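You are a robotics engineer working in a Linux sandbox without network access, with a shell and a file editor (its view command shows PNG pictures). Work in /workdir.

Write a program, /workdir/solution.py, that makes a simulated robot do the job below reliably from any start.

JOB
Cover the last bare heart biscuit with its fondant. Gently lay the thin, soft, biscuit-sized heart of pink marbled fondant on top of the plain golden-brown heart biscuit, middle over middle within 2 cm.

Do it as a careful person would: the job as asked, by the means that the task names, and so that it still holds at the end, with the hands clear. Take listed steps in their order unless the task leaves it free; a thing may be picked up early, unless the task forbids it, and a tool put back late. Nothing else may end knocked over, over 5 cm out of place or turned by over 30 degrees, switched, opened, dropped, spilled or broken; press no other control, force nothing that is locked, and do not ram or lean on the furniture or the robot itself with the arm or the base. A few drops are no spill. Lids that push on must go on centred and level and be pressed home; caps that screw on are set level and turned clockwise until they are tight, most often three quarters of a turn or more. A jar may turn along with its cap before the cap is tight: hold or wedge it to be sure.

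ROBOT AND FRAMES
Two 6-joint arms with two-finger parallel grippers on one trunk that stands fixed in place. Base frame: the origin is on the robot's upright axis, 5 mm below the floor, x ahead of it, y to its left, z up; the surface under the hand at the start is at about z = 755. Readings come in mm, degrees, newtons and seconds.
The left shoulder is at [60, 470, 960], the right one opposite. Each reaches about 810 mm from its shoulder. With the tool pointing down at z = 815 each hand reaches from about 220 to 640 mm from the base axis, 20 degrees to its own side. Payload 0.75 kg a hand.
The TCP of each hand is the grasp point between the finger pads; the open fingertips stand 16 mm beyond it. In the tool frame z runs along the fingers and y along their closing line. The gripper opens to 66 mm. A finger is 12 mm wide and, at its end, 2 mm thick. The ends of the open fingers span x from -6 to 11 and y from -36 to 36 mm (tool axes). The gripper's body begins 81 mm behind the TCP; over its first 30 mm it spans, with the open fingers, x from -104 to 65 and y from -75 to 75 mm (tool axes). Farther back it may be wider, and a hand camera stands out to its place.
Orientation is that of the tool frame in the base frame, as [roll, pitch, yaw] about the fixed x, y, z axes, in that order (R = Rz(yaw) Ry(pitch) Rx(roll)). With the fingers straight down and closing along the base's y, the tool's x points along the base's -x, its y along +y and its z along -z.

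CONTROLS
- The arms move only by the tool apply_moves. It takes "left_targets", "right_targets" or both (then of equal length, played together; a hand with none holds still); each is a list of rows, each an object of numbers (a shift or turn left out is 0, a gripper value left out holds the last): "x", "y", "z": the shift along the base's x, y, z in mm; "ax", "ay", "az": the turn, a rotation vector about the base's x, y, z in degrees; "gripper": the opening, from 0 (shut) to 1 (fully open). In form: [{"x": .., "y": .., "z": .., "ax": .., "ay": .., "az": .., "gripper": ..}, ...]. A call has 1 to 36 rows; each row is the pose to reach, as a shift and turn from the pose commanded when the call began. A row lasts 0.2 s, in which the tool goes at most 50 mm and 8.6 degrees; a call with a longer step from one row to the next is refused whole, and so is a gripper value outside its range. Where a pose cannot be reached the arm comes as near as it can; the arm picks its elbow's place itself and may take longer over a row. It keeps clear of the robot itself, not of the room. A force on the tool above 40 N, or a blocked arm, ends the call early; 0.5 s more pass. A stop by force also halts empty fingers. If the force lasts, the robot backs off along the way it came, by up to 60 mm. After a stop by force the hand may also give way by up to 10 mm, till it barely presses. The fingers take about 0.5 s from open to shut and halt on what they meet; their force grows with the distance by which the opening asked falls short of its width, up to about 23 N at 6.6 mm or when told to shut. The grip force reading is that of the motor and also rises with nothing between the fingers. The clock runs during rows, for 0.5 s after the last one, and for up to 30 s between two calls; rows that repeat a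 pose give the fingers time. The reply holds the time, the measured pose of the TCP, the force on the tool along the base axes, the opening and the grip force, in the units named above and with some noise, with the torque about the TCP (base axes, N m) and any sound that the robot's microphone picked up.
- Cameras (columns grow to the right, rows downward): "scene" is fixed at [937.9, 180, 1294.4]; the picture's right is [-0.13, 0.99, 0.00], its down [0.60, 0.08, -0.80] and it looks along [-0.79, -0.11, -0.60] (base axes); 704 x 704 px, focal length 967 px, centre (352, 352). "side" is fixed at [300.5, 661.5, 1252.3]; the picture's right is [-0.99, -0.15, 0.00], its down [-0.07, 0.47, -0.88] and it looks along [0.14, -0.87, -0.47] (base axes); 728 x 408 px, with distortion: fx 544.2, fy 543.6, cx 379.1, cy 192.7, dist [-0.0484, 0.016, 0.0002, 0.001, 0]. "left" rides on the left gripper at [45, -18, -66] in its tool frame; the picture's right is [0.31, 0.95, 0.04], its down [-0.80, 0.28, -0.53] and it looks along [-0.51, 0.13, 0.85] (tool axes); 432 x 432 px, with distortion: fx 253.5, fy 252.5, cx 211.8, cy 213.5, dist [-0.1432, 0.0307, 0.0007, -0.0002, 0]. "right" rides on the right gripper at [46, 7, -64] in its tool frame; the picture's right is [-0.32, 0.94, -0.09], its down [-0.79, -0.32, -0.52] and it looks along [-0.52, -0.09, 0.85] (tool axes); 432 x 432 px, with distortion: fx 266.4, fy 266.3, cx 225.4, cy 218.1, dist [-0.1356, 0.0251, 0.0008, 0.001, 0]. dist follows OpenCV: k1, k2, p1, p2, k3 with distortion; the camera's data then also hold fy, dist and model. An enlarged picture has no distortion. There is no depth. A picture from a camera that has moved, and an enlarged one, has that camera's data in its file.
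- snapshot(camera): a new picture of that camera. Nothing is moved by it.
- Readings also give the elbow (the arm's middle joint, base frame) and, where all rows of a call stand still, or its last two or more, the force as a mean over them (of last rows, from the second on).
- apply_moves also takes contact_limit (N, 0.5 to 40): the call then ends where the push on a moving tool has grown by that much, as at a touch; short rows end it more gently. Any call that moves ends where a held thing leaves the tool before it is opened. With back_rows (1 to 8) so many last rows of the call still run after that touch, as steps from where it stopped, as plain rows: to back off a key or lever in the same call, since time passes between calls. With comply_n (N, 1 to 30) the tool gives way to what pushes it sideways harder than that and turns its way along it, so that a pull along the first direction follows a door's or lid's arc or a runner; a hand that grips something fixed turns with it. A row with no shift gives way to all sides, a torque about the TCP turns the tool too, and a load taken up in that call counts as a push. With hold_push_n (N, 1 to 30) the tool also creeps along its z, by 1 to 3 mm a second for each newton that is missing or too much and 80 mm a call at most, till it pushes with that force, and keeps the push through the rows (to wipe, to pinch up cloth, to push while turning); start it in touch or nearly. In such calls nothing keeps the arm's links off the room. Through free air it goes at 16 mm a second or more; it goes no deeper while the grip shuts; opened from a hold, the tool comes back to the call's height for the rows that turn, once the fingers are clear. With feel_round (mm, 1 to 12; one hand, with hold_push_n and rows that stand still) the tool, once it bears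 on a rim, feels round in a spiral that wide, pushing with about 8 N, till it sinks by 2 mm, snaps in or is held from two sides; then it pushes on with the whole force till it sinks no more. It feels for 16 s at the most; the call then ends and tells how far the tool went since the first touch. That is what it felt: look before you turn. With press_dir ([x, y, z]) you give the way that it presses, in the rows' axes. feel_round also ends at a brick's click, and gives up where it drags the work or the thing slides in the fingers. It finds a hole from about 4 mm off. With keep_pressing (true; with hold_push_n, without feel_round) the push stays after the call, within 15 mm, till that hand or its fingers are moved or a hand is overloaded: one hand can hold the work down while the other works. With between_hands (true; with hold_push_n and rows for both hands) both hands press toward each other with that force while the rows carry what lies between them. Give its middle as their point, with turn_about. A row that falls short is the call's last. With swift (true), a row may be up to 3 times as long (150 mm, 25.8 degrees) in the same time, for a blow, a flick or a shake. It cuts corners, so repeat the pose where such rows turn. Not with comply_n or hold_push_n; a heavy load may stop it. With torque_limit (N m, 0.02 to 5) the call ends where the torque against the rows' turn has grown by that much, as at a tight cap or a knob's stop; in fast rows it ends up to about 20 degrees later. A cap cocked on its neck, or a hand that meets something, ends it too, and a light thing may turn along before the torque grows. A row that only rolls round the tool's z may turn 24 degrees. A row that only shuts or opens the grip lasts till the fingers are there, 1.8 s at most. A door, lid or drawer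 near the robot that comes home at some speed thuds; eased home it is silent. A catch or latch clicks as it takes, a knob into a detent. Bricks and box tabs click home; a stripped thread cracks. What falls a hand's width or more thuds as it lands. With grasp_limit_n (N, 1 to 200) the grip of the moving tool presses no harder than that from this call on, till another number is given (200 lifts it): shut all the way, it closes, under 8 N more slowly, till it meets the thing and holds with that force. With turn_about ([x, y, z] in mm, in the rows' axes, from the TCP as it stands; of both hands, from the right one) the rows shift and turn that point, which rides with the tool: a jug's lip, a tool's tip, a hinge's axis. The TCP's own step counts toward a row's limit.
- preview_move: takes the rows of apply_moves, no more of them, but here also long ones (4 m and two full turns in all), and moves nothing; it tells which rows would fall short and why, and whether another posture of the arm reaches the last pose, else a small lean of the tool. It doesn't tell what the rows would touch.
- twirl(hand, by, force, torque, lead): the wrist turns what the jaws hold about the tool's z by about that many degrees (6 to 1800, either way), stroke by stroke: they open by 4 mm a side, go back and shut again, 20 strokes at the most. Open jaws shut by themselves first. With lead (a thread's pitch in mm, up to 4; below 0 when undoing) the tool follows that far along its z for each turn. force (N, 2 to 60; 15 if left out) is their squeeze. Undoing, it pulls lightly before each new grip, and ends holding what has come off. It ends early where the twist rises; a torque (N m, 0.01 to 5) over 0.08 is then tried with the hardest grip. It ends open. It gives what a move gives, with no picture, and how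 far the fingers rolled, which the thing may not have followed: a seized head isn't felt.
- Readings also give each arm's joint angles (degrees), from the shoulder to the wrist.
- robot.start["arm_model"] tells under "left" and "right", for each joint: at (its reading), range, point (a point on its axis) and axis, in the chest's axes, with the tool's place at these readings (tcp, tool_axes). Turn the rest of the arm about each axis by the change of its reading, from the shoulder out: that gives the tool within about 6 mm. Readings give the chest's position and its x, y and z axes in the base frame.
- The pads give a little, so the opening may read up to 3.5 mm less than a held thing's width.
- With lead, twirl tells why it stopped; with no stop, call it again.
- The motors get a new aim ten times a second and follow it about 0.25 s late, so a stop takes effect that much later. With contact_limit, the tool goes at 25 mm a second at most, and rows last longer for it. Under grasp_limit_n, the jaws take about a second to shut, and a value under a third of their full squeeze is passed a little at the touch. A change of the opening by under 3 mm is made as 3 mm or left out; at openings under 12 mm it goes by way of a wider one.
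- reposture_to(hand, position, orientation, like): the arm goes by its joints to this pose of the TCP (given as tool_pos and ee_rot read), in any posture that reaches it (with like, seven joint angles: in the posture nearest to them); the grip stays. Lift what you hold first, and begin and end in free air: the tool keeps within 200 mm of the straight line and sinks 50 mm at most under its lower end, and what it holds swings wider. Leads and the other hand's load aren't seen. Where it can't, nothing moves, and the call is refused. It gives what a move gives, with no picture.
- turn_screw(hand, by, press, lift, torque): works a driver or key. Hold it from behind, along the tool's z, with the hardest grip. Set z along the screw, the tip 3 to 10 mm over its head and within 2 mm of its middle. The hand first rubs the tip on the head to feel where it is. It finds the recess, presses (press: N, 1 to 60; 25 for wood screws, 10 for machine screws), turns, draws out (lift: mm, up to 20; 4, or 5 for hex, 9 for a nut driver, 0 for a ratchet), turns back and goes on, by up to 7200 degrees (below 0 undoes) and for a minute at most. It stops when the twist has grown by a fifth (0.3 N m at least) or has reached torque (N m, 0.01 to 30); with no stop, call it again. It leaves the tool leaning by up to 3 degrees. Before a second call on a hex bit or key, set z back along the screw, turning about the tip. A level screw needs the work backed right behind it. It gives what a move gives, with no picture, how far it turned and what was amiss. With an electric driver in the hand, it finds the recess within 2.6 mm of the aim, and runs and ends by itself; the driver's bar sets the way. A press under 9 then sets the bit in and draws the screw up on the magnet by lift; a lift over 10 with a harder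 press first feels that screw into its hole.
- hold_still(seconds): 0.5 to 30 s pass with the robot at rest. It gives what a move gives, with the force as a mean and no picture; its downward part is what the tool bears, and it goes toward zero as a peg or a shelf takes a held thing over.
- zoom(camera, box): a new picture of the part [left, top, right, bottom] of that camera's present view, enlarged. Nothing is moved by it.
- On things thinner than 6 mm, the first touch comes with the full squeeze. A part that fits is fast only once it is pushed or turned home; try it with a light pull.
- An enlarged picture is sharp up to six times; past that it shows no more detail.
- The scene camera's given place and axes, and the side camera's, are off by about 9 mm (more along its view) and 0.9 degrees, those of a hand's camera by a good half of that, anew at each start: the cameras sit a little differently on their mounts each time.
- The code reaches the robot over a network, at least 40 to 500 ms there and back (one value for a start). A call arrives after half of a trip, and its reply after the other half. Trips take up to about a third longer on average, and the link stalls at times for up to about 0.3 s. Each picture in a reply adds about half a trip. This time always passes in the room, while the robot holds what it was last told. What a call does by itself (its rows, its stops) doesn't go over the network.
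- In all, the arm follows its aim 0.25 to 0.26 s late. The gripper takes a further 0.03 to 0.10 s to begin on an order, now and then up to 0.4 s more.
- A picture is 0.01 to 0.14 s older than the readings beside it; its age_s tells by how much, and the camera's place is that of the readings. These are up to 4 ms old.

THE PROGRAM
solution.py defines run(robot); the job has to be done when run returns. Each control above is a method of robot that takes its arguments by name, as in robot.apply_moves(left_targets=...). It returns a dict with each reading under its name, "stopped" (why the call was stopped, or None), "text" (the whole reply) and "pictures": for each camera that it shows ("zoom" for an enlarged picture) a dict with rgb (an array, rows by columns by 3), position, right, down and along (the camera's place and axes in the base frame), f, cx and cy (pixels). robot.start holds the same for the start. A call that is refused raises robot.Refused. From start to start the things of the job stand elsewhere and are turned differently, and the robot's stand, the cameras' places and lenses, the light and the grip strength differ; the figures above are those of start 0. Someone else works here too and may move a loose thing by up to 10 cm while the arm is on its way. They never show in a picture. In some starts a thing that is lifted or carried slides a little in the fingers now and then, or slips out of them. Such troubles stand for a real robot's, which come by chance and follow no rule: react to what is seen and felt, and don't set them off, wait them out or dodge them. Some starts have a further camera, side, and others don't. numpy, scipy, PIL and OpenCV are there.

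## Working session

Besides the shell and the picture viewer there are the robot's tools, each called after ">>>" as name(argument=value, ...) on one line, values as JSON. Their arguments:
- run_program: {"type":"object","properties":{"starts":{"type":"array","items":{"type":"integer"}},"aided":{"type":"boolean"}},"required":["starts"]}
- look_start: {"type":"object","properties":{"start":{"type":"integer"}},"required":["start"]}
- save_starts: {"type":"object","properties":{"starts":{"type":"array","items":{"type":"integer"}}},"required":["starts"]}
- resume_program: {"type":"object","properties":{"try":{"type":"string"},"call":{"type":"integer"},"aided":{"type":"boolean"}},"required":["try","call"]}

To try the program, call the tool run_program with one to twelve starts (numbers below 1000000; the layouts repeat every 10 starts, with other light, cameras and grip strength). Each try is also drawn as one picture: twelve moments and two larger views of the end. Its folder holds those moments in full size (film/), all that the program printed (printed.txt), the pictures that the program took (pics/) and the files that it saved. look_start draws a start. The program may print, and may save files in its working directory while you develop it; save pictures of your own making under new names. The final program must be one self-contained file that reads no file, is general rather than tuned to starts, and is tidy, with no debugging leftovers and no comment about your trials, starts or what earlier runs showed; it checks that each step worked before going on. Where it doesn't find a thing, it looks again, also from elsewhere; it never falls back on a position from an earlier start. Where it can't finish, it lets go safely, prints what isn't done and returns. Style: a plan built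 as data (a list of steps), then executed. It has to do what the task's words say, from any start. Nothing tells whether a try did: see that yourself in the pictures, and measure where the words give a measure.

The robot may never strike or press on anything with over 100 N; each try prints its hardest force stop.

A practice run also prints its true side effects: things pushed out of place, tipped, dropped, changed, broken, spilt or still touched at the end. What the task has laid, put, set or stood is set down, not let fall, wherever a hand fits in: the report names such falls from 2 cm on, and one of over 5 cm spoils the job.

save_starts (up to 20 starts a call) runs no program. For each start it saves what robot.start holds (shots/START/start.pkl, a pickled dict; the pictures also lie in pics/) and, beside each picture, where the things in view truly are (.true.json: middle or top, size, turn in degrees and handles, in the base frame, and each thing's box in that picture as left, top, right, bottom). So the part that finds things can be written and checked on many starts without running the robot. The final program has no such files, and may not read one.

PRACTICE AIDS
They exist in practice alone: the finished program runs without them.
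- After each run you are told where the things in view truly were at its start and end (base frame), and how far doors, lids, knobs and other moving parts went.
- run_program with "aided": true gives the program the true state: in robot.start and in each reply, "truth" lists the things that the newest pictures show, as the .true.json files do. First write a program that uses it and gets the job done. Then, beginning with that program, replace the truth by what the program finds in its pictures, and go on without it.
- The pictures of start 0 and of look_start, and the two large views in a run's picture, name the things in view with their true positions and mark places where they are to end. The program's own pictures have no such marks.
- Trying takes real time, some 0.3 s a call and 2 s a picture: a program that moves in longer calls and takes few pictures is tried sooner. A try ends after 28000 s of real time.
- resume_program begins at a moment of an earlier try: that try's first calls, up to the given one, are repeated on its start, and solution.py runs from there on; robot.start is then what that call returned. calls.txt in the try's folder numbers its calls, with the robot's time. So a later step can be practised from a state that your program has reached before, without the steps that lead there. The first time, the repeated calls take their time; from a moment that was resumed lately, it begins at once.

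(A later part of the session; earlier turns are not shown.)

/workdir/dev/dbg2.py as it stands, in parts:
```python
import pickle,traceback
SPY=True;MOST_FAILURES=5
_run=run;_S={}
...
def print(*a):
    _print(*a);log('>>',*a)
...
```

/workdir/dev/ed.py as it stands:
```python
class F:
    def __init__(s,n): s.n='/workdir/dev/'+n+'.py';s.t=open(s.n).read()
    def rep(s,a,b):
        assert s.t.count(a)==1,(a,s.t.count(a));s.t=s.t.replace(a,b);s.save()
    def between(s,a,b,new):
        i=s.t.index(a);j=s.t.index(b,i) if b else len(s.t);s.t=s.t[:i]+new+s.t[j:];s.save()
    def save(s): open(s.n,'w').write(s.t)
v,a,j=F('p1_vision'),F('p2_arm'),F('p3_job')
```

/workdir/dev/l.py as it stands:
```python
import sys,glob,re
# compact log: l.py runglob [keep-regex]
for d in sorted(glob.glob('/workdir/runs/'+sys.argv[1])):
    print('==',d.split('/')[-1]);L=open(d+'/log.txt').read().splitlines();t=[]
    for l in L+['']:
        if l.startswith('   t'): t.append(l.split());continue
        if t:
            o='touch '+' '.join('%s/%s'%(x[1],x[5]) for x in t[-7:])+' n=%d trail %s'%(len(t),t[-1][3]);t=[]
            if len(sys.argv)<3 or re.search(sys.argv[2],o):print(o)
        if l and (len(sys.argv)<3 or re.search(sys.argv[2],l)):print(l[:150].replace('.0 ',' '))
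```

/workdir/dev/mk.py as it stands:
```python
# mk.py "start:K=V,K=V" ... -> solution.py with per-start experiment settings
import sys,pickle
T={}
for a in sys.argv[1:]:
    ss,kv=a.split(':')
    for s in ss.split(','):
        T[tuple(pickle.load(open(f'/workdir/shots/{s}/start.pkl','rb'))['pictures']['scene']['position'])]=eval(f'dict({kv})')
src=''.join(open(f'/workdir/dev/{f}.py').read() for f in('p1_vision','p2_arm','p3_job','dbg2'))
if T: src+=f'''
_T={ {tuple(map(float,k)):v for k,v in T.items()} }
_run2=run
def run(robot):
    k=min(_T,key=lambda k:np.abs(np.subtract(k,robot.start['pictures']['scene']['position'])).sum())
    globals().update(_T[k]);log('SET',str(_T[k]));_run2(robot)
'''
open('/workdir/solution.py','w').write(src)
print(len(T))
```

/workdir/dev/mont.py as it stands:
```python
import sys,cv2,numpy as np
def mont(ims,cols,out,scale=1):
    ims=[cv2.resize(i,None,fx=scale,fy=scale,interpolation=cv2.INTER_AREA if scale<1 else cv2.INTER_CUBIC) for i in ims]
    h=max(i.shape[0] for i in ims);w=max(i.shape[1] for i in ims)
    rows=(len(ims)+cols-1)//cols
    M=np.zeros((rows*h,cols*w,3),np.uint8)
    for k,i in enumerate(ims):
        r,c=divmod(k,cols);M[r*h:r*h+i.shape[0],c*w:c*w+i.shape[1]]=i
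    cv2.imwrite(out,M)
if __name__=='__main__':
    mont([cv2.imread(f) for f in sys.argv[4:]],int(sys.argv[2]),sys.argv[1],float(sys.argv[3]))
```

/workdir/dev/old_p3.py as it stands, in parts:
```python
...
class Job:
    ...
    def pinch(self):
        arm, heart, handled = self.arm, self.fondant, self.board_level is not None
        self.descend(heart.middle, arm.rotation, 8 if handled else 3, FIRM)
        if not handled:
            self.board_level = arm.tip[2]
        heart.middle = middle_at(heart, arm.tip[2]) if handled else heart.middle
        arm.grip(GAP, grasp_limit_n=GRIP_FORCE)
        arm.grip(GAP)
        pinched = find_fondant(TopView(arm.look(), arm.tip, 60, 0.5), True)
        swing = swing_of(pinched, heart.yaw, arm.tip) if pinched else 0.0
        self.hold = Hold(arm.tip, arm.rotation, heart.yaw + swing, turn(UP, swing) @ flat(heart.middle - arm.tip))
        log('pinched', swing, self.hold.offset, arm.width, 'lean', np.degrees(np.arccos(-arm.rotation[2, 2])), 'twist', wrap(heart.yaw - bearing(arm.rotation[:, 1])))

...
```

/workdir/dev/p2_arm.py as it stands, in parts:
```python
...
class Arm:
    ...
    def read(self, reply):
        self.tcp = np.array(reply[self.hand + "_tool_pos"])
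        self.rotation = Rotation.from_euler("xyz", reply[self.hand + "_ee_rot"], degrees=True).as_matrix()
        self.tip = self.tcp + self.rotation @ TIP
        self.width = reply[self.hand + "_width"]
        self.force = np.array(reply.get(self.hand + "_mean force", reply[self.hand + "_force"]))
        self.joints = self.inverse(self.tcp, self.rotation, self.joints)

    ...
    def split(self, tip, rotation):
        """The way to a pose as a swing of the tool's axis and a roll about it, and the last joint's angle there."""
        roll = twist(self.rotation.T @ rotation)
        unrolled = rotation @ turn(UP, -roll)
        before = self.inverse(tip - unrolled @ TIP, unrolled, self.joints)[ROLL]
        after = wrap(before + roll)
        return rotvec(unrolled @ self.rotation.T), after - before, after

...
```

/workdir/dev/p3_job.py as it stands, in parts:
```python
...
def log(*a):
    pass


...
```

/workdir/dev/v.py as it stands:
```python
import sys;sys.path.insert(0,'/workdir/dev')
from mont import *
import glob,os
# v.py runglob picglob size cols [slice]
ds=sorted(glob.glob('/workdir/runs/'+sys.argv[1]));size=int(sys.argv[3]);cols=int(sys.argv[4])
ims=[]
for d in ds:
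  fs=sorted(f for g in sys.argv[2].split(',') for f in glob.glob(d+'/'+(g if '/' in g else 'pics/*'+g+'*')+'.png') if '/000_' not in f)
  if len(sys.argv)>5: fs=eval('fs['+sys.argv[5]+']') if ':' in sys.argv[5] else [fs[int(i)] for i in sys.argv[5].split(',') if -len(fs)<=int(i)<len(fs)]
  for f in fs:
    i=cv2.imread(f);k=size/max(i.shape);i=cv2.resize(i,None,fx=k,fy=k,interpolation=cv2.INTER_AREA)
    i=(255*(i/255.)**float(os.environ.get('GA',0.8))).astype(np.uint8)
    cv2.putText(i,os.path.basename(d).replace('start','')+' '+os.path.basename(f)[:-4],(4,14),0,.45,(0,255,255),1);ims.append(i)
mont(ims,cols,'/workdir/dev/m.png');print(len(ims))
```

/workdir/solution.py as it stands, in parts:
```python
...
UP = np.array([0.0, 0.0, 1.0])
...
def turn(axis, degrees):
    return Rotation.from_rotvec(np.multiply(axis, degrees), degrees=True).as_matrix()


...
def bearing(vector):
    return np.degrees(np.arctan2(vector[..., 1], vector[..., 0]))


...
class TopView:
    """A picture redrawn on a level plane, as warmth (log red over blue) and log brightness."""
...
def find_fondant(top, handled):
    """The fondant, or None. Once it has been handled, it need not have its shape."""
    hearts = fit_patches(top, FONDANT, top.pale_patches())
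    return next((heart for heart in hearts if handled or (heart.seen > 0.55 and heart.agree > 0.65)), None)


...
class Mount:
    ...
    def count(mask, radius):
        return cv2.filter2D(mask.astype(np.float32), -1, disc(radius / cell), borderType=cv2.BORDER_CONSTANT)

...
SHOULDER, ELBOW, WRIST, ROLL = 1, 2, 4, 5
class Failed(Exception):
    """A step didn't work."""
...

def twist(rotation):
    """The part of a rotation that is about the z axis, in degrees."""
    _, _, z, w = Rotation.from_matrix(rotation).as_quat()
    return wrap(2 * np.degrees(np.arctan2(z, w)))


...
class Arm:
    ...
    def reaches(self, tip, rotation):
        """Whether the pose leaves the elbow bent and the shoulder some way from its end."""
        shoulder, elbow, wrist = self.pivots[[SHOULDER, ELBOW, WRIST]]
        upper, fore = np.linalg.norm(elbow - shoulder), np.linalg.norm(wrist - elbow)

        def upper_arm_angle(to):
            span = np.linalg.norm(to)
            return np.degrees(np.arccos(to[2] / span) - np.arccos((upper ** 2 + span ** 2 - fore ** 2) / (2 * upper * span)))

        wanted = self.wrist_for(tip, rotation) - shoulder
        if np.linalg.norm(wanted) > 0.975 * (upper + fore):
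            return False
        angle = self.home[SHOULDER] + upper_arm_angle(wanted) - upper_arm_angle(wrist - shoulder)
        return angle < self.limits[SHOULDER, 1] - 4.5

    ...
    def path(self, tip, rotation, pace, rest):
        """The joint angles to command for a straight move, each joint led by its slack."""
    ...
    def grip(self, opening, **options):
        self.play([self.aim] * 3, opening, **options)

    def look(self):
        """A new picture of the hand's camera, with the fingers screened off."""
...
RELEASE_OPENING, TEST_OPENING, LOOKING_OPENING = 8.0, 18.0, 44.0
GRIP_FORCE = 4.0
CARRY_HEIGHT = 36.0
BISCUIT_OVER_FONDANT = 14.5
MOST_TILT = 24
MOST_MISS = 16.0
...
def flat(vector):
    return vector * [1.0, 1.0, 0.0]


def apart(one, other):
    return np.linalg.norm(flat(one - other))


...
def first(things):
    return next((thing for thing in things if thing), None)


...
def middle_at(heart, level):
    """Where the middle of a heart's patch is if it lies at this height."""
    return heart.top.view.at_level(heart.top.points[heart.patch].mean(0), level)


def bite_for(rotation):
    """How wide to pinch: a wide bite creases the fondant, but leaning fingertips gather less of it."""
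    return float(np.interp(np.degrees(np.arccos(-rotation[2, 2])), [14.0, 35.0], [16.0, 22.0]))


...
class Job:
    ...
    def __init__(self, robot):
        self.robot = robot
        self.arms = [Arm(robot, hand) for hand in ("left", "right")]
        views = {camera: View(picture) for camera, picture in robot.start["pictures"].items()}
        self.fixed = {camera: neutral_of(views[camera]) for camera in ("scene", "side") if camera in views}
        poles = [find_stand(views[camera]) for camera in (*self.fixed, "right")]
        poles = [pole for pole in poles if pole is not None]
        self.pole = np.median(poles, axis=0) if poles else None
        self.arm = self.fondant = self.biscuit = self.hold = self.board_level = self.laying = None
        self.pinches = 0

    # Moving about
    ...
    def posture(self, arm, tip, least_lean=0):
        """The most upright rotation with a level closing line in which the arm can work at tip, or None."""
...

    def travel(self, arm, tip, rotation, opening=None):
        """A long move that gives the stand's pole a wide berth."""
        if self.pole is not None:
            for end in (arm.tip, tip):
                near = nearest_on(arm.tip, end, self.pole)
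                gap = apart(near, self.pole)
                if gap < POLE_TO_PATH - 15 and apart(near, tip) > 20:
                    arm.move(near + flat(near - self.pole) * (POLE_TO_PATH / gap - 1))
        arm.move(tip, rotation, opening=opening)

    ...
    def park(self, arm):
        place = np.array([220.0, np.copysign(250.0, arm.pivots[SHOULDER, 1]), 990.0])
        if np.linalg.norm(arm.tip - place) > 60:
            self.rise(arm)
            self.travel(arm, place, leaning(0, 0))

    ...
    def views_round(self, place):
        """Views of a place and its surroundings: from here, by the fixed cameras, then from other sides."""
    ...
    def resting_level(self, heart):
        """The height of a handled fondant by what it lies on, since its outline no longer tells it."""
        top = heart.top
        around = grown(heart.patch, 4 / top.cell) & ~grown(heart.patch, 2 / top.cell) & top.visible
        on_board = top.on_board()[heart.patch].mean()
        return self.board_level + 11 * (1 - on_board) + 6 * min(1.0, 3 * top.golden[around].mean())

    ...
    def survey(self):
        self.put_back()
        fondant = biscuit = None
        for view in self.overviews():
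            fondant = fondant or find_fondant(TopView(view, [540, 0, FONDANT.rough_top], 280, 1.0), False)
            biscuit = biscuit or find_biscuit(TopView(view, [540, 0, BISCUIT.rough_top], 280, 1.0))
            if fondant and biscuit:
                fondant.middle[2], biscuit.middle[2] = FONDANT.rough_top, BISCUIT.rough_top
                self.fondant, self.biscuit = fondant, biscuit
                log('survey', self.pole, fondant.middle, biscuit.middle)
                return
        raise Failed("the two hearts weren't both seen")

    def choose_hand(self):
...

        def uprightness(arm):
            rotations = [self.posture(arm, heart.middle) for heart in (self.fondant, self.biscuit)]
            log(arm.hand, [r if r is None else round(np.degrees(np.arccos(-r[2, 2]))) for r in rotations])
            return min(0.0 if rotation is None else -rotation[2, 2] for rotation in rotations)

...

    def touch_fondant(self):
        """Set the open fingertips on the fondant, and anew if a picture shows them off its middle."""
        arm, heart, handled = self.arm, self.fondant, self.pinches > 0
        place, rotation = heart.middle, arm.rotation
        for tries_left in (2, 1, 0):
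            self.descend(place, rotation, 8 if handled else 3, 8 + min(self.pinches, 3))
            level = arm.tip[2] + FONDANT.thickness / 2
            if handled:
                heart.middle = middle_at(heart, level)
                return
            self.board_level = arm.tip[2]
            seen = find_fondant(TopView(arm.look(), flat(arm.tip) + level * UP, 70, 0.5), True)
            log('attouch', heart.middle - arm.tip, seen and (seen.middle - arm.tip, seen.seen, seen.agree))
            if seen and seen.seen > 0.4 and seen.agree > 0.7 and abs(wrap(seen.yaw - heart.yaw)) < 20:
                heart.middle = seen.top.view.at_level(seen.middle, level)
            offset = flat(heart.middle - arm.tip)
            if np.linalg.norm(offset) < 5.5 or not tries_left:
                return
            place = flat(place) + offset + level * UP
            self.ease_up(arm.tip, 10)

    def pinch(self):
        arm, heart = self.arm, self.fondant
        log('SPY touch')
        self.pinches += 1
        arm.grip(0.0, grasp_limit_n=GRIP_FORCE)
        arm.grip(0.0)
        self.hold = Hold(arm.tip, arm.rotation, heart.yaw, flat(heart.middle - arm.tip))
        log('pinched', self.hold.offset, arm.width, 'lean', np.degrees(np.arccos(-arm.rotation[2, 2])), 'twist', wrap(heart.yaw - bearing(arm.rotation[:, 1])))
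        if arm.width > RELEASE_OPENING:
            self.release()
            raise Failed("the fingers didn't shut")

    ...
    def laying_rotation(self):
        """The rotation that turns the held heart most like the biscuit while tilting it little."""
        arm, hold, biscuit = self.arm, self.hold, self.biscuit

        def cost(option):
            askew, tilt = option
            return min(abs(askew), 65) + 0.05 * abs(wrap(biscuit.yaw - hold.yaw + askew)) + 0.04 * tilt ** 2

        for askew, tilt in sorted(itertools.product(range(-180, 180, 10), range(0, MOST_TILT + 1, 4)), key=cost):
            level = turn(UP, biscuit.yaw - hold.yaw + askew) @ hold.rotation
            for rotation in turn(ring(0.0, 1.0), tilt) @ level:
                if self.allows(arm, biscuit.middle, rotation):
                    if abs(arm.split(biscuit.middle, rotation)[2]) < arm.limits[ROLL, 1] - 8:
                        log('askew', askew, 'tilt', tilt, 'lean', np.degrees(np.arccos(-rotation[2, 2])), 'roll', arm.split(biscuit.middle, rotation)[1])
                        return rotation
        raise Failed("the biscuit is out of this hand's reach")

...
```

```bash
cd /workdir && python3 dev/l.py '022_*' 'pinched|cling [1-9]|RESULT|track|^B|STOP|>> C|SPY down' | cut -c1-100; python3 dev/v.py '022_*' zoom 200 6 0,1,2,3,-2,-1
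```

```text
== 022_start22
pinched [-0.8 -2.9 0.0] 0.00 lean 30.6 twist 101.0
B None [-0.6 0 5.4]
B None [-3.4 2.9 4.1]
B None [-1.2 0.9 -4.9]
B ([448 -67.7 780.4] -27.1 0.58 0.95 [8.5 -20.2 3.4]) [0.2 0.2 0.3]
track [-3 -4.5 0.0] 0.58 0.05
SPY down [3.8 3.1 -6.8] TRUE ((444 -63 779.0) 786 778.0)(440 -65 773.0) tip [446.9 -71.5 774.3]
RESULT miss 5.3 [3.8 -3.8 -0.0] [0.9 -6.3 5.0] 0.17 0.04 agree 0.70 area 2200.2
== 022_start24
pinched [-3.7 -1.1 0.0] 0.00 lean 35.3 twist 136.1
B ([494.1 39.5 768.9] -62.3 0.61 0.72 [-12.4 -1.4 -5.2]) [1.9 -0.3 5.5]
track [3 -0.8 0.0] 0.60 0.00
SPY down [0.4 -2.1 -0.7] TRUE ((503 37 776.0) 781 774.0)(500 38 769.0) tip [495.6 39.9 773.3]
cling 357 [0.1 4.4 10.0]
cling 320 [0 4.5 10.1]
cling 251.2 [1.1 3.6 15.7]
cling 339.8 [1.4 3.7 15.9]
cling 204.2 [1 4.6 11.6]
cling 294.2 [0.4 4.5 11.3]
cling 150 [1.2 3.9 15.6]
cling 210.5 [1.7 3.9 14.0]
cling 319.5 [1.9 -1.6 33.2]
cling 426 [1.4 -1.4 33.0]
cling 348 [1.6 -1.2 32.7]
cling 114 [2.1 -1.1 33.0]
RESULT miss 21.2 [-18 11.2 -0.0] [-13.8 10.5 5.0] 0.48 0.00 agree 0.36 area 2167.2
>> Couldn't check that it lies middle over middle: the fondant isn't middle over middle on the biscu
pinched [-3.8 3.8 0.0] 0.00 lean 12.3 twist -108.8
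B None [0.6 -1.1 1.2]
B ([506.3 36.4 767.0] -61.4 0.89 0.87 [9.2 -2.3 -7.1]) [-0.2 1.5 -1.8]
track [-4.5 3 0.0] 0.47 0.04
SPY down [-0.6 1.5 4.8] TRUE ((497 45 775.0) 780 772.0)(501 38 769.0) tip [505.1 37.3 777.9]
cling 45.2 [1.2 -2.3 27.3]
cling 2.8 [1.2 -0.9 27.2]
RESULT miss 8.4 [-1.5 8.2 -0.0] [-0.1 5.9 5.0] 0.15 0.01 agree 0.61 area 2788.5
== 022_start25
pinched [0.9 -0.7 0.0] 0.00 lean 38.8 twist 65.8
B ([561.8 35.3 773.5] 21.1 0.86 0.94 [-15.3 15.7 -2.4]) [-0.4 -1 0.2]
track [-3 -2.2 0.0] 0.69 0.02
SPY down [-0.6 0.5 1.9] TRUE ((561 33 777.0) 781 776.0)(566 29 772.0) tip [557.1 34 779.1]
RESULT miss 3.4 [3 1.5 -0.0] [4.1 1.5 5.0] 0.24 0.00 agree 0.58 area 1984.0
== 022_start26
>> Couldn't sight the fondant: the fondant is out of this hand's reach
>> Couldn't choose a hand: neither hand reaches both hearts
>> Couldn't sight the fondant: the fondant is out of this hand's reach
>> Couldn't choose a hand: neither hand reaches both hearts
>> Couldn't sight the fondant: the fondant is out of this hand's reach
== 022_start29
pinched [5 -1.3 0.0] 0.00 lean 34.6 twist 80.6
B ([442.5 5 770.5] 102.2 0.94 0.99 [-18.1 2.6 -0.2]) [4.1 2.3 6.1]
track [-2.2 1.5 0.0] 0.76 0.00
SPY down [1.6 2.1 1.3] TRUE ((443 15 775.0) 781 773.0)(441 10 769.0) tip [440.4 13.5 774.5]
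cling 296.5 [-1.9 -0.2 6.9]
RESULT miss 8.1 [3 7.5 -0.0] [1.1 3.6 5.0] 0.35 0.03 agree 0.52 area 2242.5
== 022_start6
pinched [-0.6 3 0.0] 0.00 lean 43.2 twist 133.5
B ([456.3 -28.1 790.1] 142.6 0.58 0.79 [8.1 -22.9 5.3]) [-1.7 3.2 -1.9]
track [-0.8 7.5 0.0] 0.83 0.01
SPY down [-0.7 -0.4 0.5] TRUE ((443 -26 783.0) 793 782.0)(448 -20 777.0) tip [453.5 -23.8 790.5]
cling 337.2 [1.6 -2.7 10.2]
cling 338.8 [1.6 -2.9 10.3]
cling 388.5 [1.5 -3.5 11.4]
RESULT miss 13.1 [-6.8 -11.2 -0.0] [-21.3 -15.3 5.0] 0.33 0.02 agree 0.32 area 1861.2
32
```

View /workdir/dev/m.png

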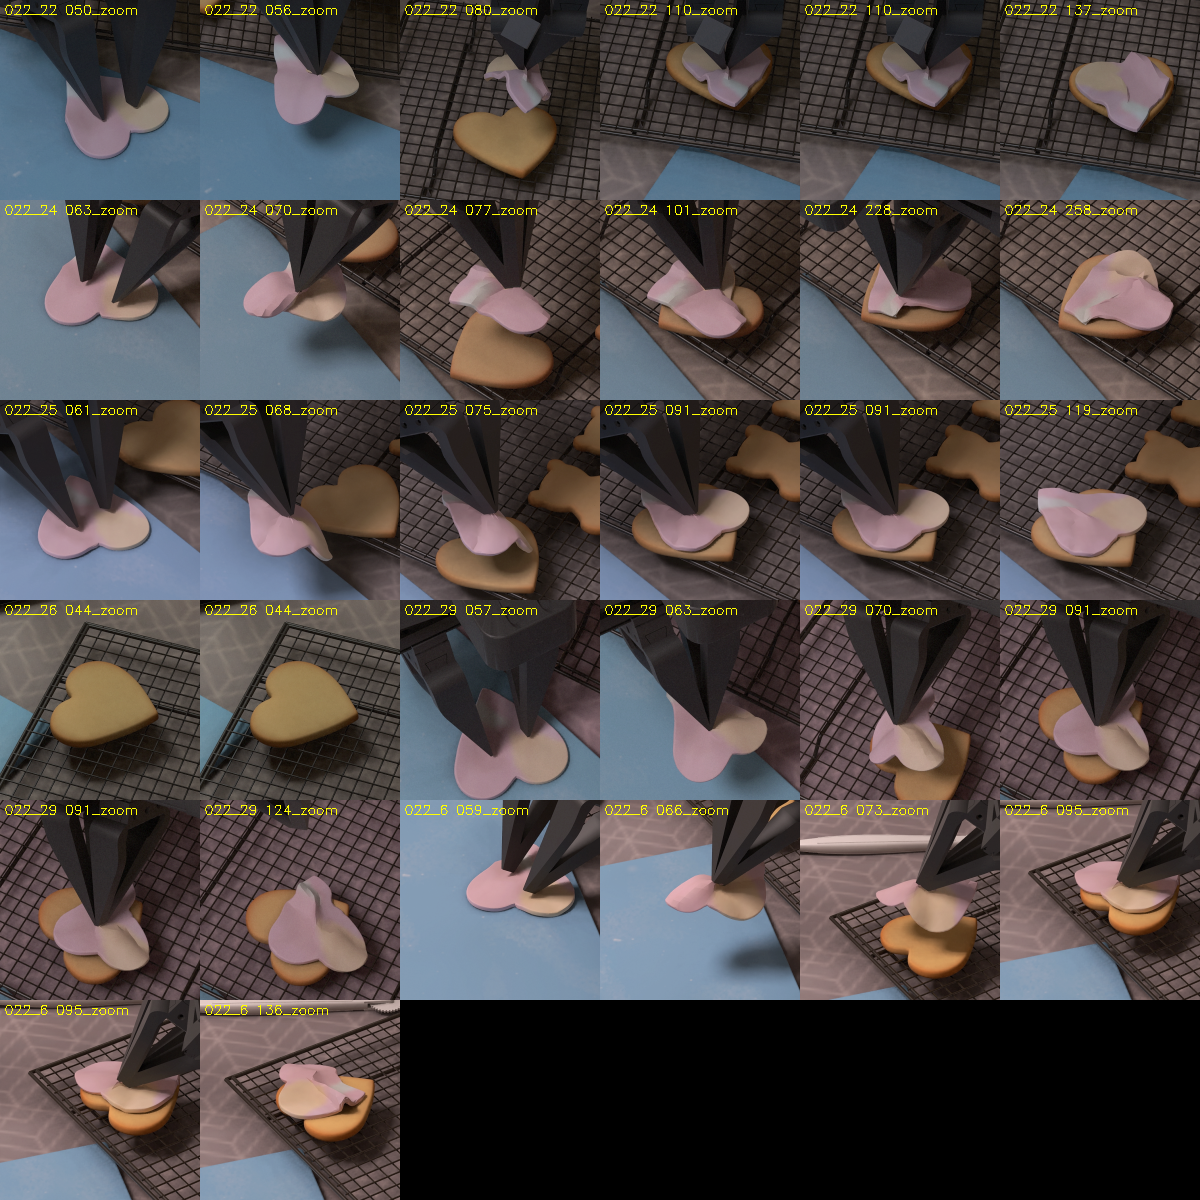

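```bash
cd /workdir && python3 dev/l.py '022_start26' | head -12 | cut -c1-110; python3 dev/l.py '022_start22' 'viewp|survey|^F' | cut -c1-110;  for d in runs/02[012]_*; do python3 - $d <<'E'
import sys,re,numpy as np
L=open(sys.argv[1]+'/log.txt').read().splitlines();N=lambda s:[np.array(list(map(float,x.split()))) for x in re.findall(r'\[([^\]]*)\]',s)]
try:
    s=N([l for l in L if l.startswith('survey')][0]);F=N([l for l in L if l.startswith('F ')][2])[0];B=N([l for l in L if l.startswith('B (')][0])[0]
    print(sys.argv[1][5:],(F-s[1]).round()[:2],(B-s[2]).round()[:2],sum(l.startswith('attouch') for l in L),end='; ')
except Exception as e: pass
E
done
```

```text
== 022_start26
survey [432 -212 762.0] [586 -23.5 761.0] [445.9 -22.3 775.0]
left (44 14)
right (40 4)
right (40 4)
mount [4.2 0.8 -10.0] (0.94 0.87)
F [602.7 -44.6 756.0] 176.5 0.89 1.00 2222.8
mount [3.9 0.8 -9.8] (0.94 0.87 0.89)
F [614.1 -44.7 763.5] 175.1 0.94 0.99 3312.2
>> Couldn't sight the fondant: the fondant is out of this hand's reach
left (None 14)
right (None 4)
== 022_start22
survey [428 -256 762.0] [562.3 -70.7 761.0] [439.5 -47.5 775.0]
F [581.1 -108.9 760.6] 175.8 0.89 1.00 2576.2
F [582.6 -105 761.7] 175.5 0.92 1.00 2676.8
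F [582.4 -104.8 761.3] 176.2 0.86 1.00 2610.0
viewpoint (0 0.62) [-3.6 41.7 3.3]
viewpoint (1 0.71) [54 -60.5 -28.6]
viewpoint (2 0.75) [12.2 -54.7 0.0]
viewpoint (1 0.58) [-1.1 42 -1.6]
020_start11 [14.  6.] [ 4. 16.] 1; 020_start16 [ 15. -12.] [  8. -26.] 1; 020_start17 [ -5. -21.] [-17. -16.] 1; 020_start19 [12. -1.] [ 8. -7.] 1; 020_start7 [4. 6.] [-6.  9.] 1; 021_start1 [12. 18.] [16. 18.] 1; 021_start11 [14.  6.] [ 3. 15.] 1; 021_start12 [ 34. -30.] [ 18. -18.] 2; 021_start17 [ 10. -13.] [-0. -8.] 2; 021_start4 [-4. -8.] [-6. -2.] 1; 022_start22 [ 20. -34.] [  8. -20.] 2; 022_start24 [12. -3.] [-12.  -1.] 2; 022_start25 [ 2. 10.] [-15.  16.] 2; 022_start29 [-11.   2.] [-18.   3.] 2; 022_start6 [36. -7.] [  8. -23.] 2; 
```

```bash
cd /workdir && python3 - <<'E'
import sys;sys.path.insert(0,'dev')
from ed import *
a.rep('''        """Whether the pose leaves the elbow bent and the shoulder some way from its end."""''','''        """Whether the pose leaves the shoulder short of its end and the elbow bent, less so at the utmost lean."""''')
a.rep('''        if np.linalg.norm(wanted) > 0.975 * (upper + fore):''','''        if np.linalg.norm(wanted) > np.interp(lean_of(rotation), [36, 50], [0.975, 0.988]) * (upper + fore):''')
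a.rep('''def twist(rotation):''','''def lean_of(rotation):
    return np.degrees(np.arccos(min(-rotation[2, 2], 1.0)))


def twist(rotation):''')
j.rep("np.interp(np.degrees(np.arccos(-rotation[2, 2])), [14.0","np.interp(lean_of(rotation), [14.0")
j.rep('''        self.pole = np.median(poles, axis=0) if poles else None
        self.arm = self.fondant = self.biscuit = self.hold = self.board_level = self.laying = None
        self.pinches = 0
''','''        self.pole = self.surveyed_pole = np.median(poles, axis=0) if poles else None
        self.arm = self.fondant = self.biscuit = self.surveyed = self.pinching = self.laying = None
        self.hold = self.board_level = None
        self.pinches, self.fell_short = 0, []
''')
j.rep('''    def travel(self, arm''','''    def pinch_pose(self, arm):
        """Where and how the arm can pinch the fondant: in its middle, or a little short of it. Else None."""
        inward = turn(UP, bearing(arm.pivots[SHOULDER] - self.fondant.middle))[:, 0]
        for short in (0, 4, 8, 12):
            place = self.fondant.middle + short * inward
            rotation = self.posture(arm, place, 10)
            if rotation is not None:
                return place, rotation
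        return None

    def out_of_reach(self, thing):
        self.fell_short.append(self.arm)
        return Failed(f"the {thing} is out of this hand's reach")

    def travel(self, arm''')
j.rep('''                self.fondant, self.biscuit = fondant, biscuit
''','''                self.fondant, self.biscuit, self.pole = fondant, biscuit, self.surveyed_pole
                self.surveyed = fondant.middle.copy()
''')
j.between("        def uprightness(arm):","    def touch_fondant",'''        def merit(arm):
            pinching, laying = self.pinch_pose(arm), self.posture(arm, self.biscuit.middle)
            if pinching is None or laying is None:
                return -np.inf
            lean = max(lean_of(pinching[1]), lean_of(laying))
            log(arm.hand, lean_of(pinching[1]), lean_of(laying), apart(pinching[0], self.fondant.middle))
            return 8 * (arm is self.arm) - lean - apart(pinching[0], self.fondant.middle) - 80 * self.fell_short.count(arm)

        idle, arm = sorted(self.arms, key=merit)
        if merit(arm) == -np.inf:
            raise Failed("neither hand reaches both hearts")
        if arm is not self.arm:
            self.arm, self.pole = arm, self.surveyed_pole
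        self.park(idle)

    def reconcile(self):
        """The arm's readings and the fixed cameras disagree; carry what that makes at the fondant over to the rest."""
        if self.surveyed is not None and apart(self.fondant.middle, self.surveyed) < 55:
            shift = 0.6 * flat(self.fondant.middle - self.surveyed)
            self.biscuit.middle += shift
            self.pole = None if self.pole is None else self.pole + shift
        self.surveyed = None

    def sight_fondant(self):
        """Close in on the fondant with a picture at each distance, until the open fingers stand level before it."""
        arm, handled = self.arm, self.pinches > 0
        distances = [85, 42, 30]
        for _ in range(9):
            last, pose = self.fondant, self.pinch_pose(arm)
            if pose is None:
                raise self.out_of_reach("fondant")
            place, rotation = pose
            if len(distances) < 3 and not handled:
                rotation = turn(np.cross(UP, rotation[:, 1]), np.degrees(rotation[:, 1] @ last.normal)) @ rotation
            tip = place - rotation @ [15, 0, distances.pop(0) + 10 * handled]
            self.travel(arm, tip, rotation, LOOKING_OPENING if distances else bite_for(rotation))
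            heart = find_fondant(TopView(arm.look(), last.middle, 85, 0.5), handled)
            if heart is None:
                distances = [85, 42, 30]
                tops = (TopView(view, last.middle, 160, 1.0) for view in self.views_round(last.middle))
                heart = first(find_fondant(top, handled) for top in tops)
                if heart is None:
                    raise Failed("the fondant wasn't found")
                heart.middle = middle_at(heart, last.middle[2])
                log('searched')
            if handled:
                heart.middle = middle_at(heart, self.resting_level(heart))
            if len(distances) < 2 and apart(heart.middle, last.middle) > 15:
                distances = [42, 30]
            self.fondant, self.pinching = heart, (place - last.middle, rotation)
            self.reconcile()
            log('F', heart.middle, heart.yaw, heart.seen, heart.agree, heart.patch.sum() * heart.top.cell ** 2)
            if not distances:
                return
        raise Failed("the fondant doesn't stay in one place")

''')
j.rep('''        place, rotation = heart.middle, arm.rotation
''','''        short, rotation = self.pinching
        place = heart.middle + short - GIVE_AT_TOUCH * flat(rotation[:, 2])
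''')
j.rep("offset = flat(heart.middle - arm.tip)\n            if np","offset = flat(heart.middle + short - arm.tip)\n            if np")
j.rep("GRIP_FORCE = 4.0\n","GRIP_FORCE = 4.0\nGAP = 1.8\nGIVE_AT_TOUCH = 6.0\n")
j.rep('''        arm.grip(0.0, grasp_limit_n=GRIP_FORCE)
        arm.grip(0.0)
''','''        arm.grip(GAP, grasp_limit_n=GRIP_FORCE)
        arm.grip(GAP)
''')
j.rep('''raise Failed("the biscuit is out of this hand's reach")''','''raise self.out_of_reach("biscuit")''')
E
sed -i 's/^SPY=True;MOST_FAILURES=5/SPY=True;MOST_FAILURES=4/' dev/dbg2.py; python3 dev/mk.py; python3 -m py_compile solution.py
```

```text
0
```

>>> run_program(starts=[6,26,22,24,29], aided=true)

```text
start 6: the program ran to its end; ended at 181 s after 115 calls; force stops 0; side effects: none; picture: runs/023_start6/film.png
truly, at the start (base frame, mm): fondant heart middle [588.0, -14.0, 765.0]; plain heart biscuit middle [448.0, -19.0, 777.0], turned -146.0 degrees; phone stand middle [437.0, -210.0, 973.0], turned -9.0 degrees; water pot middle [399.0, 228.0, 773.0], turned 110.0 degrees; teddy bear biscuit middle [469.0, 165.0, 777.0], turned 90.0 degrees; phone stand arm middle [387.0, -279.0, 1203.0], turned to 0.0 degrees (shut 0.0, open 170.0); teddy bear biscuit middle [512.0, 210.0, 777.0], turned 90.0 degrees; stitching wheel middle [319.0, -81.0, 761.0], turned -79.0 degrees; cooling rack middle [486.0, 104.0, 765.0], turned 43.0 degrees; teddy bear biscuit middle [510.0, 120.0, 777.0], turned 90.0 degrees; phone clamp middle [323.0, -361.0, 1196.0], slid to -0.0 (shut 0.0, open 26.0); water brush middle [469.0, 317.0, 761.0], turned 11.0 degrees; teddy bear biscuit middle [557.0, 162.0, 777.0], turned 90.0 degrees; toothed wheel middle [305.0, -12.0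, 760.0], turned to -0.0 degrees (shut 0.0, open 360.0); teddy bear biscuit middle [638.0, 157.0, 777.0], turned 90.0 degrees; fondant smoother middle [526.0, -372.0, 780.0], turned 85.0 degrees
truly, at the end (base frame, mm): fondant heart middle [445.0, -24.0, 783.0]; plain heart biscuit middle [448.0, -19.0, 777.0], turned -146.0 degrees; cooling rack middle [486.0, 104.0, 765.0], turned 43.0 degrees; teddy bear biscuit middle [510.0, 120.0, 777.0], turned 90.0 degrees; teddy bear biscuit middle [469.0, 165.0, 777.0], turned 90.0 degrees; toothed wheel middle [305.0, -12.0, 760.0], turned to -0.0 degrees (shut 0.0, open 360.0); stitching wheel middle [319.0, -81.0, 761.0], turned -79.0 degrees; phone stand middle [437.0, -210.0, 973.0], turned -9.0 degrees; teddy bear biscuit middle [557.0, 162.0, 777.0], turned 90.0 degrees; phone clamp middle [323.0, -361.0, 1196.0], slid to -0.0 (shut 0.0, open 26.0); phone stand arm middle [387.0, -279.0, 1203.0], turned to 0.0 degrees (shut 0.0, open 170.0); fondant board middle [658.0, -56.0, 760.0], turned 27.0 degrees; teddy bear biscuit middle [512.0, 210.0, 777.0], turned 90.0 degrees; teddy bear biscuit middle [638.0, 157.0, 777.0], turned 90.0 degrees; water pot middle [399.0, 228.0, 773.0], turned 110.0 degrees; water brush middle [469.0, 317.0, 761.0], turned 11.0 degrees
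truly, parts that move: phone stand arm turns from 0 (shut) to 170 (open) degrees: 0 at the start, 0 to 0 on the way, 0 at the end; phone clamp slides from 0 (shut) to 26 (open) mm: -0 at the start, -0 to -0 on the way, -0 at the end; toothed wheel turns from 0 (shut) to 360 (open) degrees: -0 at the start, -0 to -0 on the way, -0 at the end
Couldn't lift the fondant: the fondant isn't in the fingers
Done: the fondant lies on the biscuit.

start 26: the program ran to its end; ended at 102 s after 77 calls; force stops 0; side effects: none; picture: runs/023_start26/film.png
truly, at the start (base frame, mm): fondant heart middle [588.0, -14.0, 765.0]; plain heart biscuit middle [448.0, -19.0, 777.0], turned -146.0 degrees; teddy bear biscuit middle [469.0, 165.0, 777.0], turned 90.0 degrees; water pot middle [399.0, 228.0, 773.0], turned 110.0 degrees; cooling rack middle [486.0, 104.0, 765.0], turned 43.0 degrees; phone stand arm middle [387.0, -279.0, 1203.0], turned to 0.0 degrees (shut 0.0, open 170.0); teddy bear biscuit middle [510.0, 120.0, 777.0], turned 90.0 degrees; teddy bear biscuit middle [512.0, 210.0, 777.0], turned 90.0 degrees; phone stand middle [437.0, -210.0, 973.0], turned -9.0 degrees; teddy bear biscuit middle [557.0, 162.0, 777.0], turned 90.0 degrees; stitching wheel middle [319.0, -81.0, 761.0], turned -79.0 degrees; water brush middle [469.0, 317.0, 761.0], turned 11.0 degrees; toothed wheel middle [305.0, -12.0, 760.0], turned to -0.0 degrees (shut 0.0, open 360.0); teddy bear biscuit middle [638.0, 157.0, 777.0], turned 90.0 degrees; fondant board middle [658.0, -56.0, 760.0], turned 27.0 degrees; fondant smoother middle [526.0, -372.0, 780.0], turned 85.0 degrees
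truly, at the end (base frame, mm): fondant heart middle [455.0, -14.0, 782.0]; plain heart biscuit middle [449.0, -19.0, 777.0], turned -146.0 degrees; cooling rack middle [486.0, 104.0, 765.0], turned 43.0 degrees; teddy bear biscuit middle [510.0, 120.0, 777.0], turned 90.0 degrees; phone stand middle [437.0, -210.0, 973.0], turned -9.0 degrees; stitching wheel middle [319.0, -81.0, 761.0], turned -79.0 degrees; toothed wheel middle [305.0, -12.0, 760.0], turned to -0.0 degrees (shut 0.0, open 360.0); teddy bear biscuit middle [469.0, 165.0, 777.0], turned 90.0 degrees; teddy bear biscuit middle [557.0, 162.0, 777.0], turned 90.0 degrees; fondant board middle [658.0, -56.0, 760.0], turned 27.0 degrees; teddy bear biscuit middle [512.0, 210.0, 777.0], turned 90.0 degrees; teddy bear biscuit middle [638.0, 157.0, 777.0], turned 90.0 degrees; water pot middle [399.0, 228.0, 773.0], turned 110.0 degrees; water brush middle [469.0, 317.0, 761.0], turned 11.0 degrees; teddy bear cutter middle [701.0, -260.0, 764.0], turned 130.0 degrees; phone stand arm middle [387.0, -279.0, 1203.0], turned to 0.0 degrees (shut 0.0, open 170.0)
truly, parts that move: phone stand arm turns from 0 (shut) to 170 (open) degrees: 0 at the start, 0 to 0 on the way, 0 at the end; toothed wheel turns from 0 (shut) to 360 (open) degrees: -0 at the start, -0 to -0 on the way, -0 at the end
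Done: the fondant lies on the biscuit.

start 22: the program ran to its end; ended at 202 s after 132 calls; force stops 0; side effects: none; picture: runs/023_start22/film.png
truly, at the start (base frame, mm): fondant heart middle [575.0, -98.0, 761.0]; plain heart biscuit middle [440.0, -65.0, 773.0], turned 49.0 degrees; phone stand middle [414.0, -280.0, 979.0], turned 3.0 degrees; stitching wheel middle [279.0, -145.0, 757.0], turned -89.0 degrees; water pot middle [405.0, 144.0, 769.0], turned 75.0 degrees; toothed wheel middle [279.0, -73.0, 756.0], turned to -0.0 degrees (shut 0.0, open 360.0); teddy bear biscuit middle [466.0, 87.0, 773.0], turned 86.0 degrees; water brush middle [446.0, 222.0, 757.0], turned 14.0 degrees; teddy bear biscuit middle [512.0, 130.0, 773.0], turned 86.0 degrees; cooling rack middle [479.0, 25.0, 761.0], turned 40.0 degrees; phone stand arm middle [377.0, -361.0, 1219.0], turned to 0.0 degrees (shut 0.0, open 170.0); teddy bear biscuit middle [505.0, 40.0, 773.0], turned 86.0 degrees; teddy bear biscuit middle [554.0, 79.0, 773.0], turned 86.0 degrees; phone clamp middle [329.0, -458.0, 1211.0], slid to -0.0 (shut 0.0, open 27.0); ball tool middle [560.0, -390.0, 757.0], turned 82.0 degrees; fondant smoother middle [477.0, -466.0, 776.0], turned 108.0 degrees
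truly, at the end (base frame, mm): fondant heart middle [437.0, -57.0, 779.0]; plain heart biscuit middle [440.0, -62.0, 773.0], turned 45.0 degrees; cooling rack middle [479.0, 25.0, 761.0], turned 40.0 degrees; teddy bear biscuit middle [505.0, 40.0, 773.0], turned 86.0 degrees; teddy bear biscuit middle [466.0, 87.0, 773.0], turned 86.0 degrees; teddy bear biscuit middle [554.0, 79.0, 773.0], turned 86.0 degrees; toothed wheel middle [279.0, -73.0, 756.0], turned to -0.0 degrees (shut 0.0, open 360.0); phone stand middle [414.0, -280.0, 979.0], turned 3.0 degrees; teddy bear biscuit middle [512.0, 130.0, 773.0], turned 86.0 degrees; stitching wheel middle [279.0, -145.0, 757.0], turned -89.0 degrees; water pot middle [405.0, 144.0, 769.0], turned 75.0 degrees; teddy bear biscuit middle [635.0, 70.0, 773.0], turned 86.0 degrees; fondant board middle [643.0, -143.0, 756.0], turned 24.0 degrees; water brush middle [446.0, 222.0, 757.0], turned 14.0 degrees; ball tool middle [560.0, -390.0, 757.0], turned 82.0 degrees; lustre dust pot middle [626.0, 250.0, 758.0], turned 37.0 degrees
truly, parts that move: toothed wheel turns from 0 (shut) to 360 (open) degrees: -0 at the start, -0 to -0 on the way, -0 at the end; phone stand arm turns from 0 (shut) to 170 (open) degrees: 0 at the start, 0 to 0 on the way, 0 at the end; phone clamp slides from 0 (shut) to 27 (open) mm: -0 at the start, -0 to -0 on the way, -0 at the end
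Couldn't line the fondant up with the biscuit: the fondant isn't in the fingers
Couldn't check that it lies middle over middle: the fondant isn't seen on the biscuit
Done: the fondant lies on the biscuit.

start 24: the program ran to its end; ended at 126 s after 76 calls; force stops 0; side effects: none; picture: runs/023_start24/film.png
truly, at the start (base frame, mm): fondant heart middle [581.0, 9.0, 756.0]; plain heart biscuit middle [500.0, 38.0, 769.0], turned 18.0 degrees; phone stand middle [458.0, -186.0, 957.0], turned 20.0 degrees; water pot middle [323.0, 214.0, 764.0], turned 94.0 degrees; teddy bear biscuit middle [444.0, 175.0, 769.0], turned 96.0 degrees; stitching wheel middle [315.0, -112.0, 753.0], turned -66.0 degrees; phone stand arm middle [447.0, -267.0, 1179.0], turned to 0.0 degrees (shut 0.0, open 170.0); teddy bear biscuit middle [483.0, 224.0, 769.0], turned 96.0 degrees; toothed wheel middle [287.0, -47.0, 752.0], turned to -0.0 degrees (shut 0.0, open 360.0); teddy bear biscuit middle [490.0, 134.0, 769.0], turned 96.0 degrees; cooling rack middle [467.0, 115.0, 757.0], turned 49.0 degrees; teddy bear biscuit middle [532.0, 181.0, 769.0], turned 96.0 degrees; water brush middle [466.0, 354.0, 752.0], turned 4.0 degrees; teddy bear biscuit middle [613.0, 185.0, 769.0], turned 96.0 degrees; lustre dust pot middle [546.0, 419.0, 753.0], turned 116.0 degrees; dusting brush middle [637.0, 364.0, 752.0], turned 120.0 degrees
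truly, at the end (base frame, mm): fondant heart middle [501.0, 39.0, 774.0]; plain heart biscuit middle [500.0, 38.0, 769.0], turned 18.0 degrees; cooling rack middle [467.0, 115.0, 757.0], turned 49.0 degrees; teddy bear biscuit middle [490.0, 134.0, 769.0], turned 96.0 degrees; teddy bear biscuit middle [532.0, 181.0, 769.0], turned 96.0 degrees; teddy bear biscuit middle [444.0, 175.0, 769.0], turned 96.0 degrees; fondant board middle [655.0, -25.0, 751.0], turned 33.0 degrees; teddy bear biscuit middle [613.0, 185.0, 769.0], turned 96.0 degrees; teddy bear biscuit middle [483.0, 224.0, 769.0], turned 96.0 degrees; phone stand middle [458.0, -186.0, 957.0], turned 20.0 degrees; phone stand arm middle [447.0, -267.0, 1179.0], turned to 0.0 degrees (shut 0.0, open 170.0); toothed wheel middle [287.0, -47.0, 752.0], turned to -0.0 degrees (shut 0.0, open 360.0); stitching wheel middle [315.0, -112.0, 753.0], turned -66.0 degrees; water pot middle [323.0, 214.0, 764.0], turned 94.0 degrees; water brush middle [466.0, 354.0, 752.0], turned 4.0 degrees; heart cutter middle [778.0, -144.0, 758.0], turned 102.0 degrees
truly, parts that move: phone stand arm turns from 0 (shut) to 170 (open) degrees: 0 at the start, 0 to 0 on the way, 0 at the end; toothed wheel turns from 0 (shut) to 360 (open) degrees: -0 at the start, -0 to -0 on the way, -0 at the end
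Done: the fondant lies on the biscuit.

start 29: the program ran to its end; ended at 291 s after 227 calls; force stops 0; side effects: none; picture: runs/023_start29/film.png
truly, at the start (base frame, mm): fondant heart middle [560.0, -25.0, 757.0]; plain heart biscuit middle [441.0, 10.0, 769.0], turned -179.0 degrees; phone stand middle [390.0, -259.0, 955.0], turned 28.0 degrees; phone stand arm middle [391.0, -340.0, 1175.0], turned to 0.0 degrees (shut 0.0, open 170.0); stitching wheel middle [292.0, -116.0, 753.0], turned -62.0 degrees; water pot middle [349.0, 179.0, 764.0], turned 128.0 degrees; toothed wheel middle [259.0, -52.0, 752.0], turned to -0.0 degrees (shut 0.0, open 360.0); teddy bear biscuit middle [430.0, 145.0, 769.0], turned 93.0 degrees; teddy bear biscuit middle [470.0, 193.0, 769.0], turned 93.0 degrees; cooling rack middle [450.0, 85.0, 757.0], turned 47.0 degrees; teddy bear biscuit middle [474.0, 102.0, 769.0], turned 93.0 degrees; teddy bear biscuit middle [518.0, 148.0, 769.0], turned 93.0 degrees; phone clamp middle [388.0, -439.0, 1168.0], slid to -0.0 (shut 0.0, open 24.0); water brush middle [430.0, 317.0, 753.0], turned 16.0 degrees; teddy bear biscuit middle [599.0, 149.0, 769.0], turned 93.0 degrees; fondant smoother middle [496.0, -391.0, 772.0], turned 88.0 degrees
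truly, at the end (base frame, mm): fondant heart middle [405.0, 36.0, 770.0]; plain heart biscuit middle [447.0, 5.0, 769.0], turned -179.0 degrees; cooling rack middle [451.0, 85.0, 757.0], turned 47.0 degrees; teddy bear biscuit middle [474.0, 102.0, 769.0], turned 93.0 degrees; stitching wheel middle [292.0, -116.0, 753.0], turned -62.0 degrees; toothed wheel middle [259.0, -52.0, 752.0], turned to -0.0 degrees (shut 0.0, open 360.0); teddy bear biscuit middle [430.0, 145.0, 769.0], turned 93.0 degrees; phone stand middle [390.0, -259.0, 955.0], turned 28.0 degrees; teddy bear biscuit middle [518.0, 148.0, 769.0], turned 93.0 degrees; water pot middle [349.0, 179.0, 764.0], turned 128.0 degrees; teddy bear biscuit middle [470.0, 193.0, 769.0], turned 93.0 degrees; fondant board middle [633.0, -62.0, 751.0], turned 31.0 degrees; teddy bear biscuit middle [599.0, 149.0, 769.0], turned 93.0 degrees; water brush middle [430.0, 317.0, 753.0], turned 16.0 degrees; teddy bear cutter middle [684.0, -229.0, 756.0], turned 84.0 degrees; phone stand arm middle [391.0, -340.0, 1175.0], turned to 0.0 degrees (shut 0.0, open 170.0)
truly, parts that move: phone stand arm turns from 0 (shut) to 170 (open) degrees: 0 at the start, 0 to 0 on the way, 0 at the end; toothed wheel turns from 0 (shut) to 360 (open) degrees: -0 at the start, -0 to -0 on the way, -0 at the end; phone clamp slides from 0 (shut) to 24 (open) mm: -0 at the start, -0 to -0 on the way, -0 at the end
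Couldn't lift the fondant: the fondant isn't in the fingers
Couldn't check that it lies middle over middle: the fondant isn't middle over middle on the biscuit
Couldn't sight the biscuit: the fondant isn't in the fingers
Couldn't sight the biscuit: the fondant isn't in the fingers
Not done: choose a hand; sight the fondant; set the fingertips on its middle; pinch the fondant; lift the fondant; sight the biscuit; line the fondant up with the biscuit; lay the fondant on the biscuit; check that it lies middle over middle; take the hand away
```

```bash
cd /workdir && python3 dev/l.py '023_*' 'pinched|cling [1-9]|RESULT|^B N|STOP|>> C|SPY down' | cut -c1-90; python3 dev/v.py '023_*' zoom 200 6 0,1,2,3,-2,-1
```

```text
== 023_start22
pinched [-1.2 3.4 0.0] 0.20 lean 21.1 twist 91.2
>> Couldn't line the fondant up with the biscuit: the fondant isn't in the fingers
>> Couldn't check that it lies middle over middle: the fondant isn't seen on the biscuit
pinched [1 -0.3 0.0] 1.70 lean 10.6 twist 159.8
SPY down [0.2 1 -0.5] TRUE ((439 -56 779.0) 785 778.0)(440 -62 773.0) tip [440.8 -67.4 773
RESULT miss 3.2 [-2.2 2.2 -0.0] [1.5 0 5.0] 0.32 0.09 agree 0.42 area 2009.8
== 023_start24
pinched [3.9 0.2 0.0] 1.90 lean 34.6 twist 135.9
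SPY down [1.3 -2.6 1.9] TRUE ((503 37 774.0) 777 774.0)(500 38 769.0) tip [499.8 32.8 773.
RESULT miss 4.6 [0.8 -4.5 -0.0] [3.7 -4.1 5.0] 0.14 0.00 agree 0.52 area 2761.8
== 023_start26
pinched [-0.4 0.5 0.0] 1.40 lean 42.4 twist 77.2
SPY down [4.4 5.5 7.7] TRUE ((454 -15 783.0) 786 781.0)(449 -19 777.0) tip [459.7 -42 784.
cling 7.5 [0.4 2.1 21.0]
RESULT miss 11.4 [6 9.8 -0.0] [-6.3 20.2 5.0] 0.24 0.00 agree 0.62 area 3019.8
== 023_start29
pinched [-2.2 0.1 0.0] 1.70 lean 38.6 twist 80.5
>> Couldn't lift the fondant: the fondant isn't in the fingers
pinched [-1.7 -0.2 0.0] 0.00 lean 33 twist -153.3
SPY down [3.3 4.4 1.0] TRUE ((437 10 775.0) 785 773.0)(442 11 769.0) tip [442.4 9.5 773.8]
cling 389.8 [0.1 0.2 10.4]
cling 379 [0.3 0.1 10.3]
cling 415.8 [0.1 0.2 10.4]
cling 433.2 [0.1 0.3 10.4]
cling 445.8 [1.9 0.8 17.8]
cling 560.8 [1.4 0.8 18.0]
cling 504.8 [1.3 1 18.0]
cling 617.2 [1.3 1 18.0]
cling 654.8 [2 2.6 28.8]
cling 649.2 [1.4 3.3 29.3]
cling 526.8 [1.6 2.6 29.7]
cling 684 [2 2 30.1]
RESULT miss 29.9 [-12.8 27 -0.0] [-18.5 31.9 5.0] 0.68 0.03 agree 0.47 area 2466.0
>> Couldn't check that it lies middle over middle: the fondant isn't middle over middle on
pinched [-2.6 -3.5 0.0] 2 lean 11.2 twist -60.6
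>> Couldn't sight the biscuit: the fondant isn't in the fingers
pinched [-5.1 -2 0.0] 3.2 lean 11.7 twist 42.4
>> Couldn't sight the biscuit: the fondant isn't in the fingers
== 023_start6
pinched [1.8 2.6 0.0] 0.40 lean 42.7 twist 134.4
>> Couldn't lift the fondant: the fondant isn't in the fingers
pinched [-0.2 2.8 0.0] 0.40 lean 43.2 twist 98.0
SPY down [1.1 -4.6 -0.2] TRUE ((447 -29 782.0) 786 782.0)(448 -19 777.0) tip [450.9 -22.6 
RESULT miss 2.7 [-1.5 -2.2 -0.0] [-11.1 -11.4 5.0] 0.18 0.00 agree 0.52 area 2421.8
30
```

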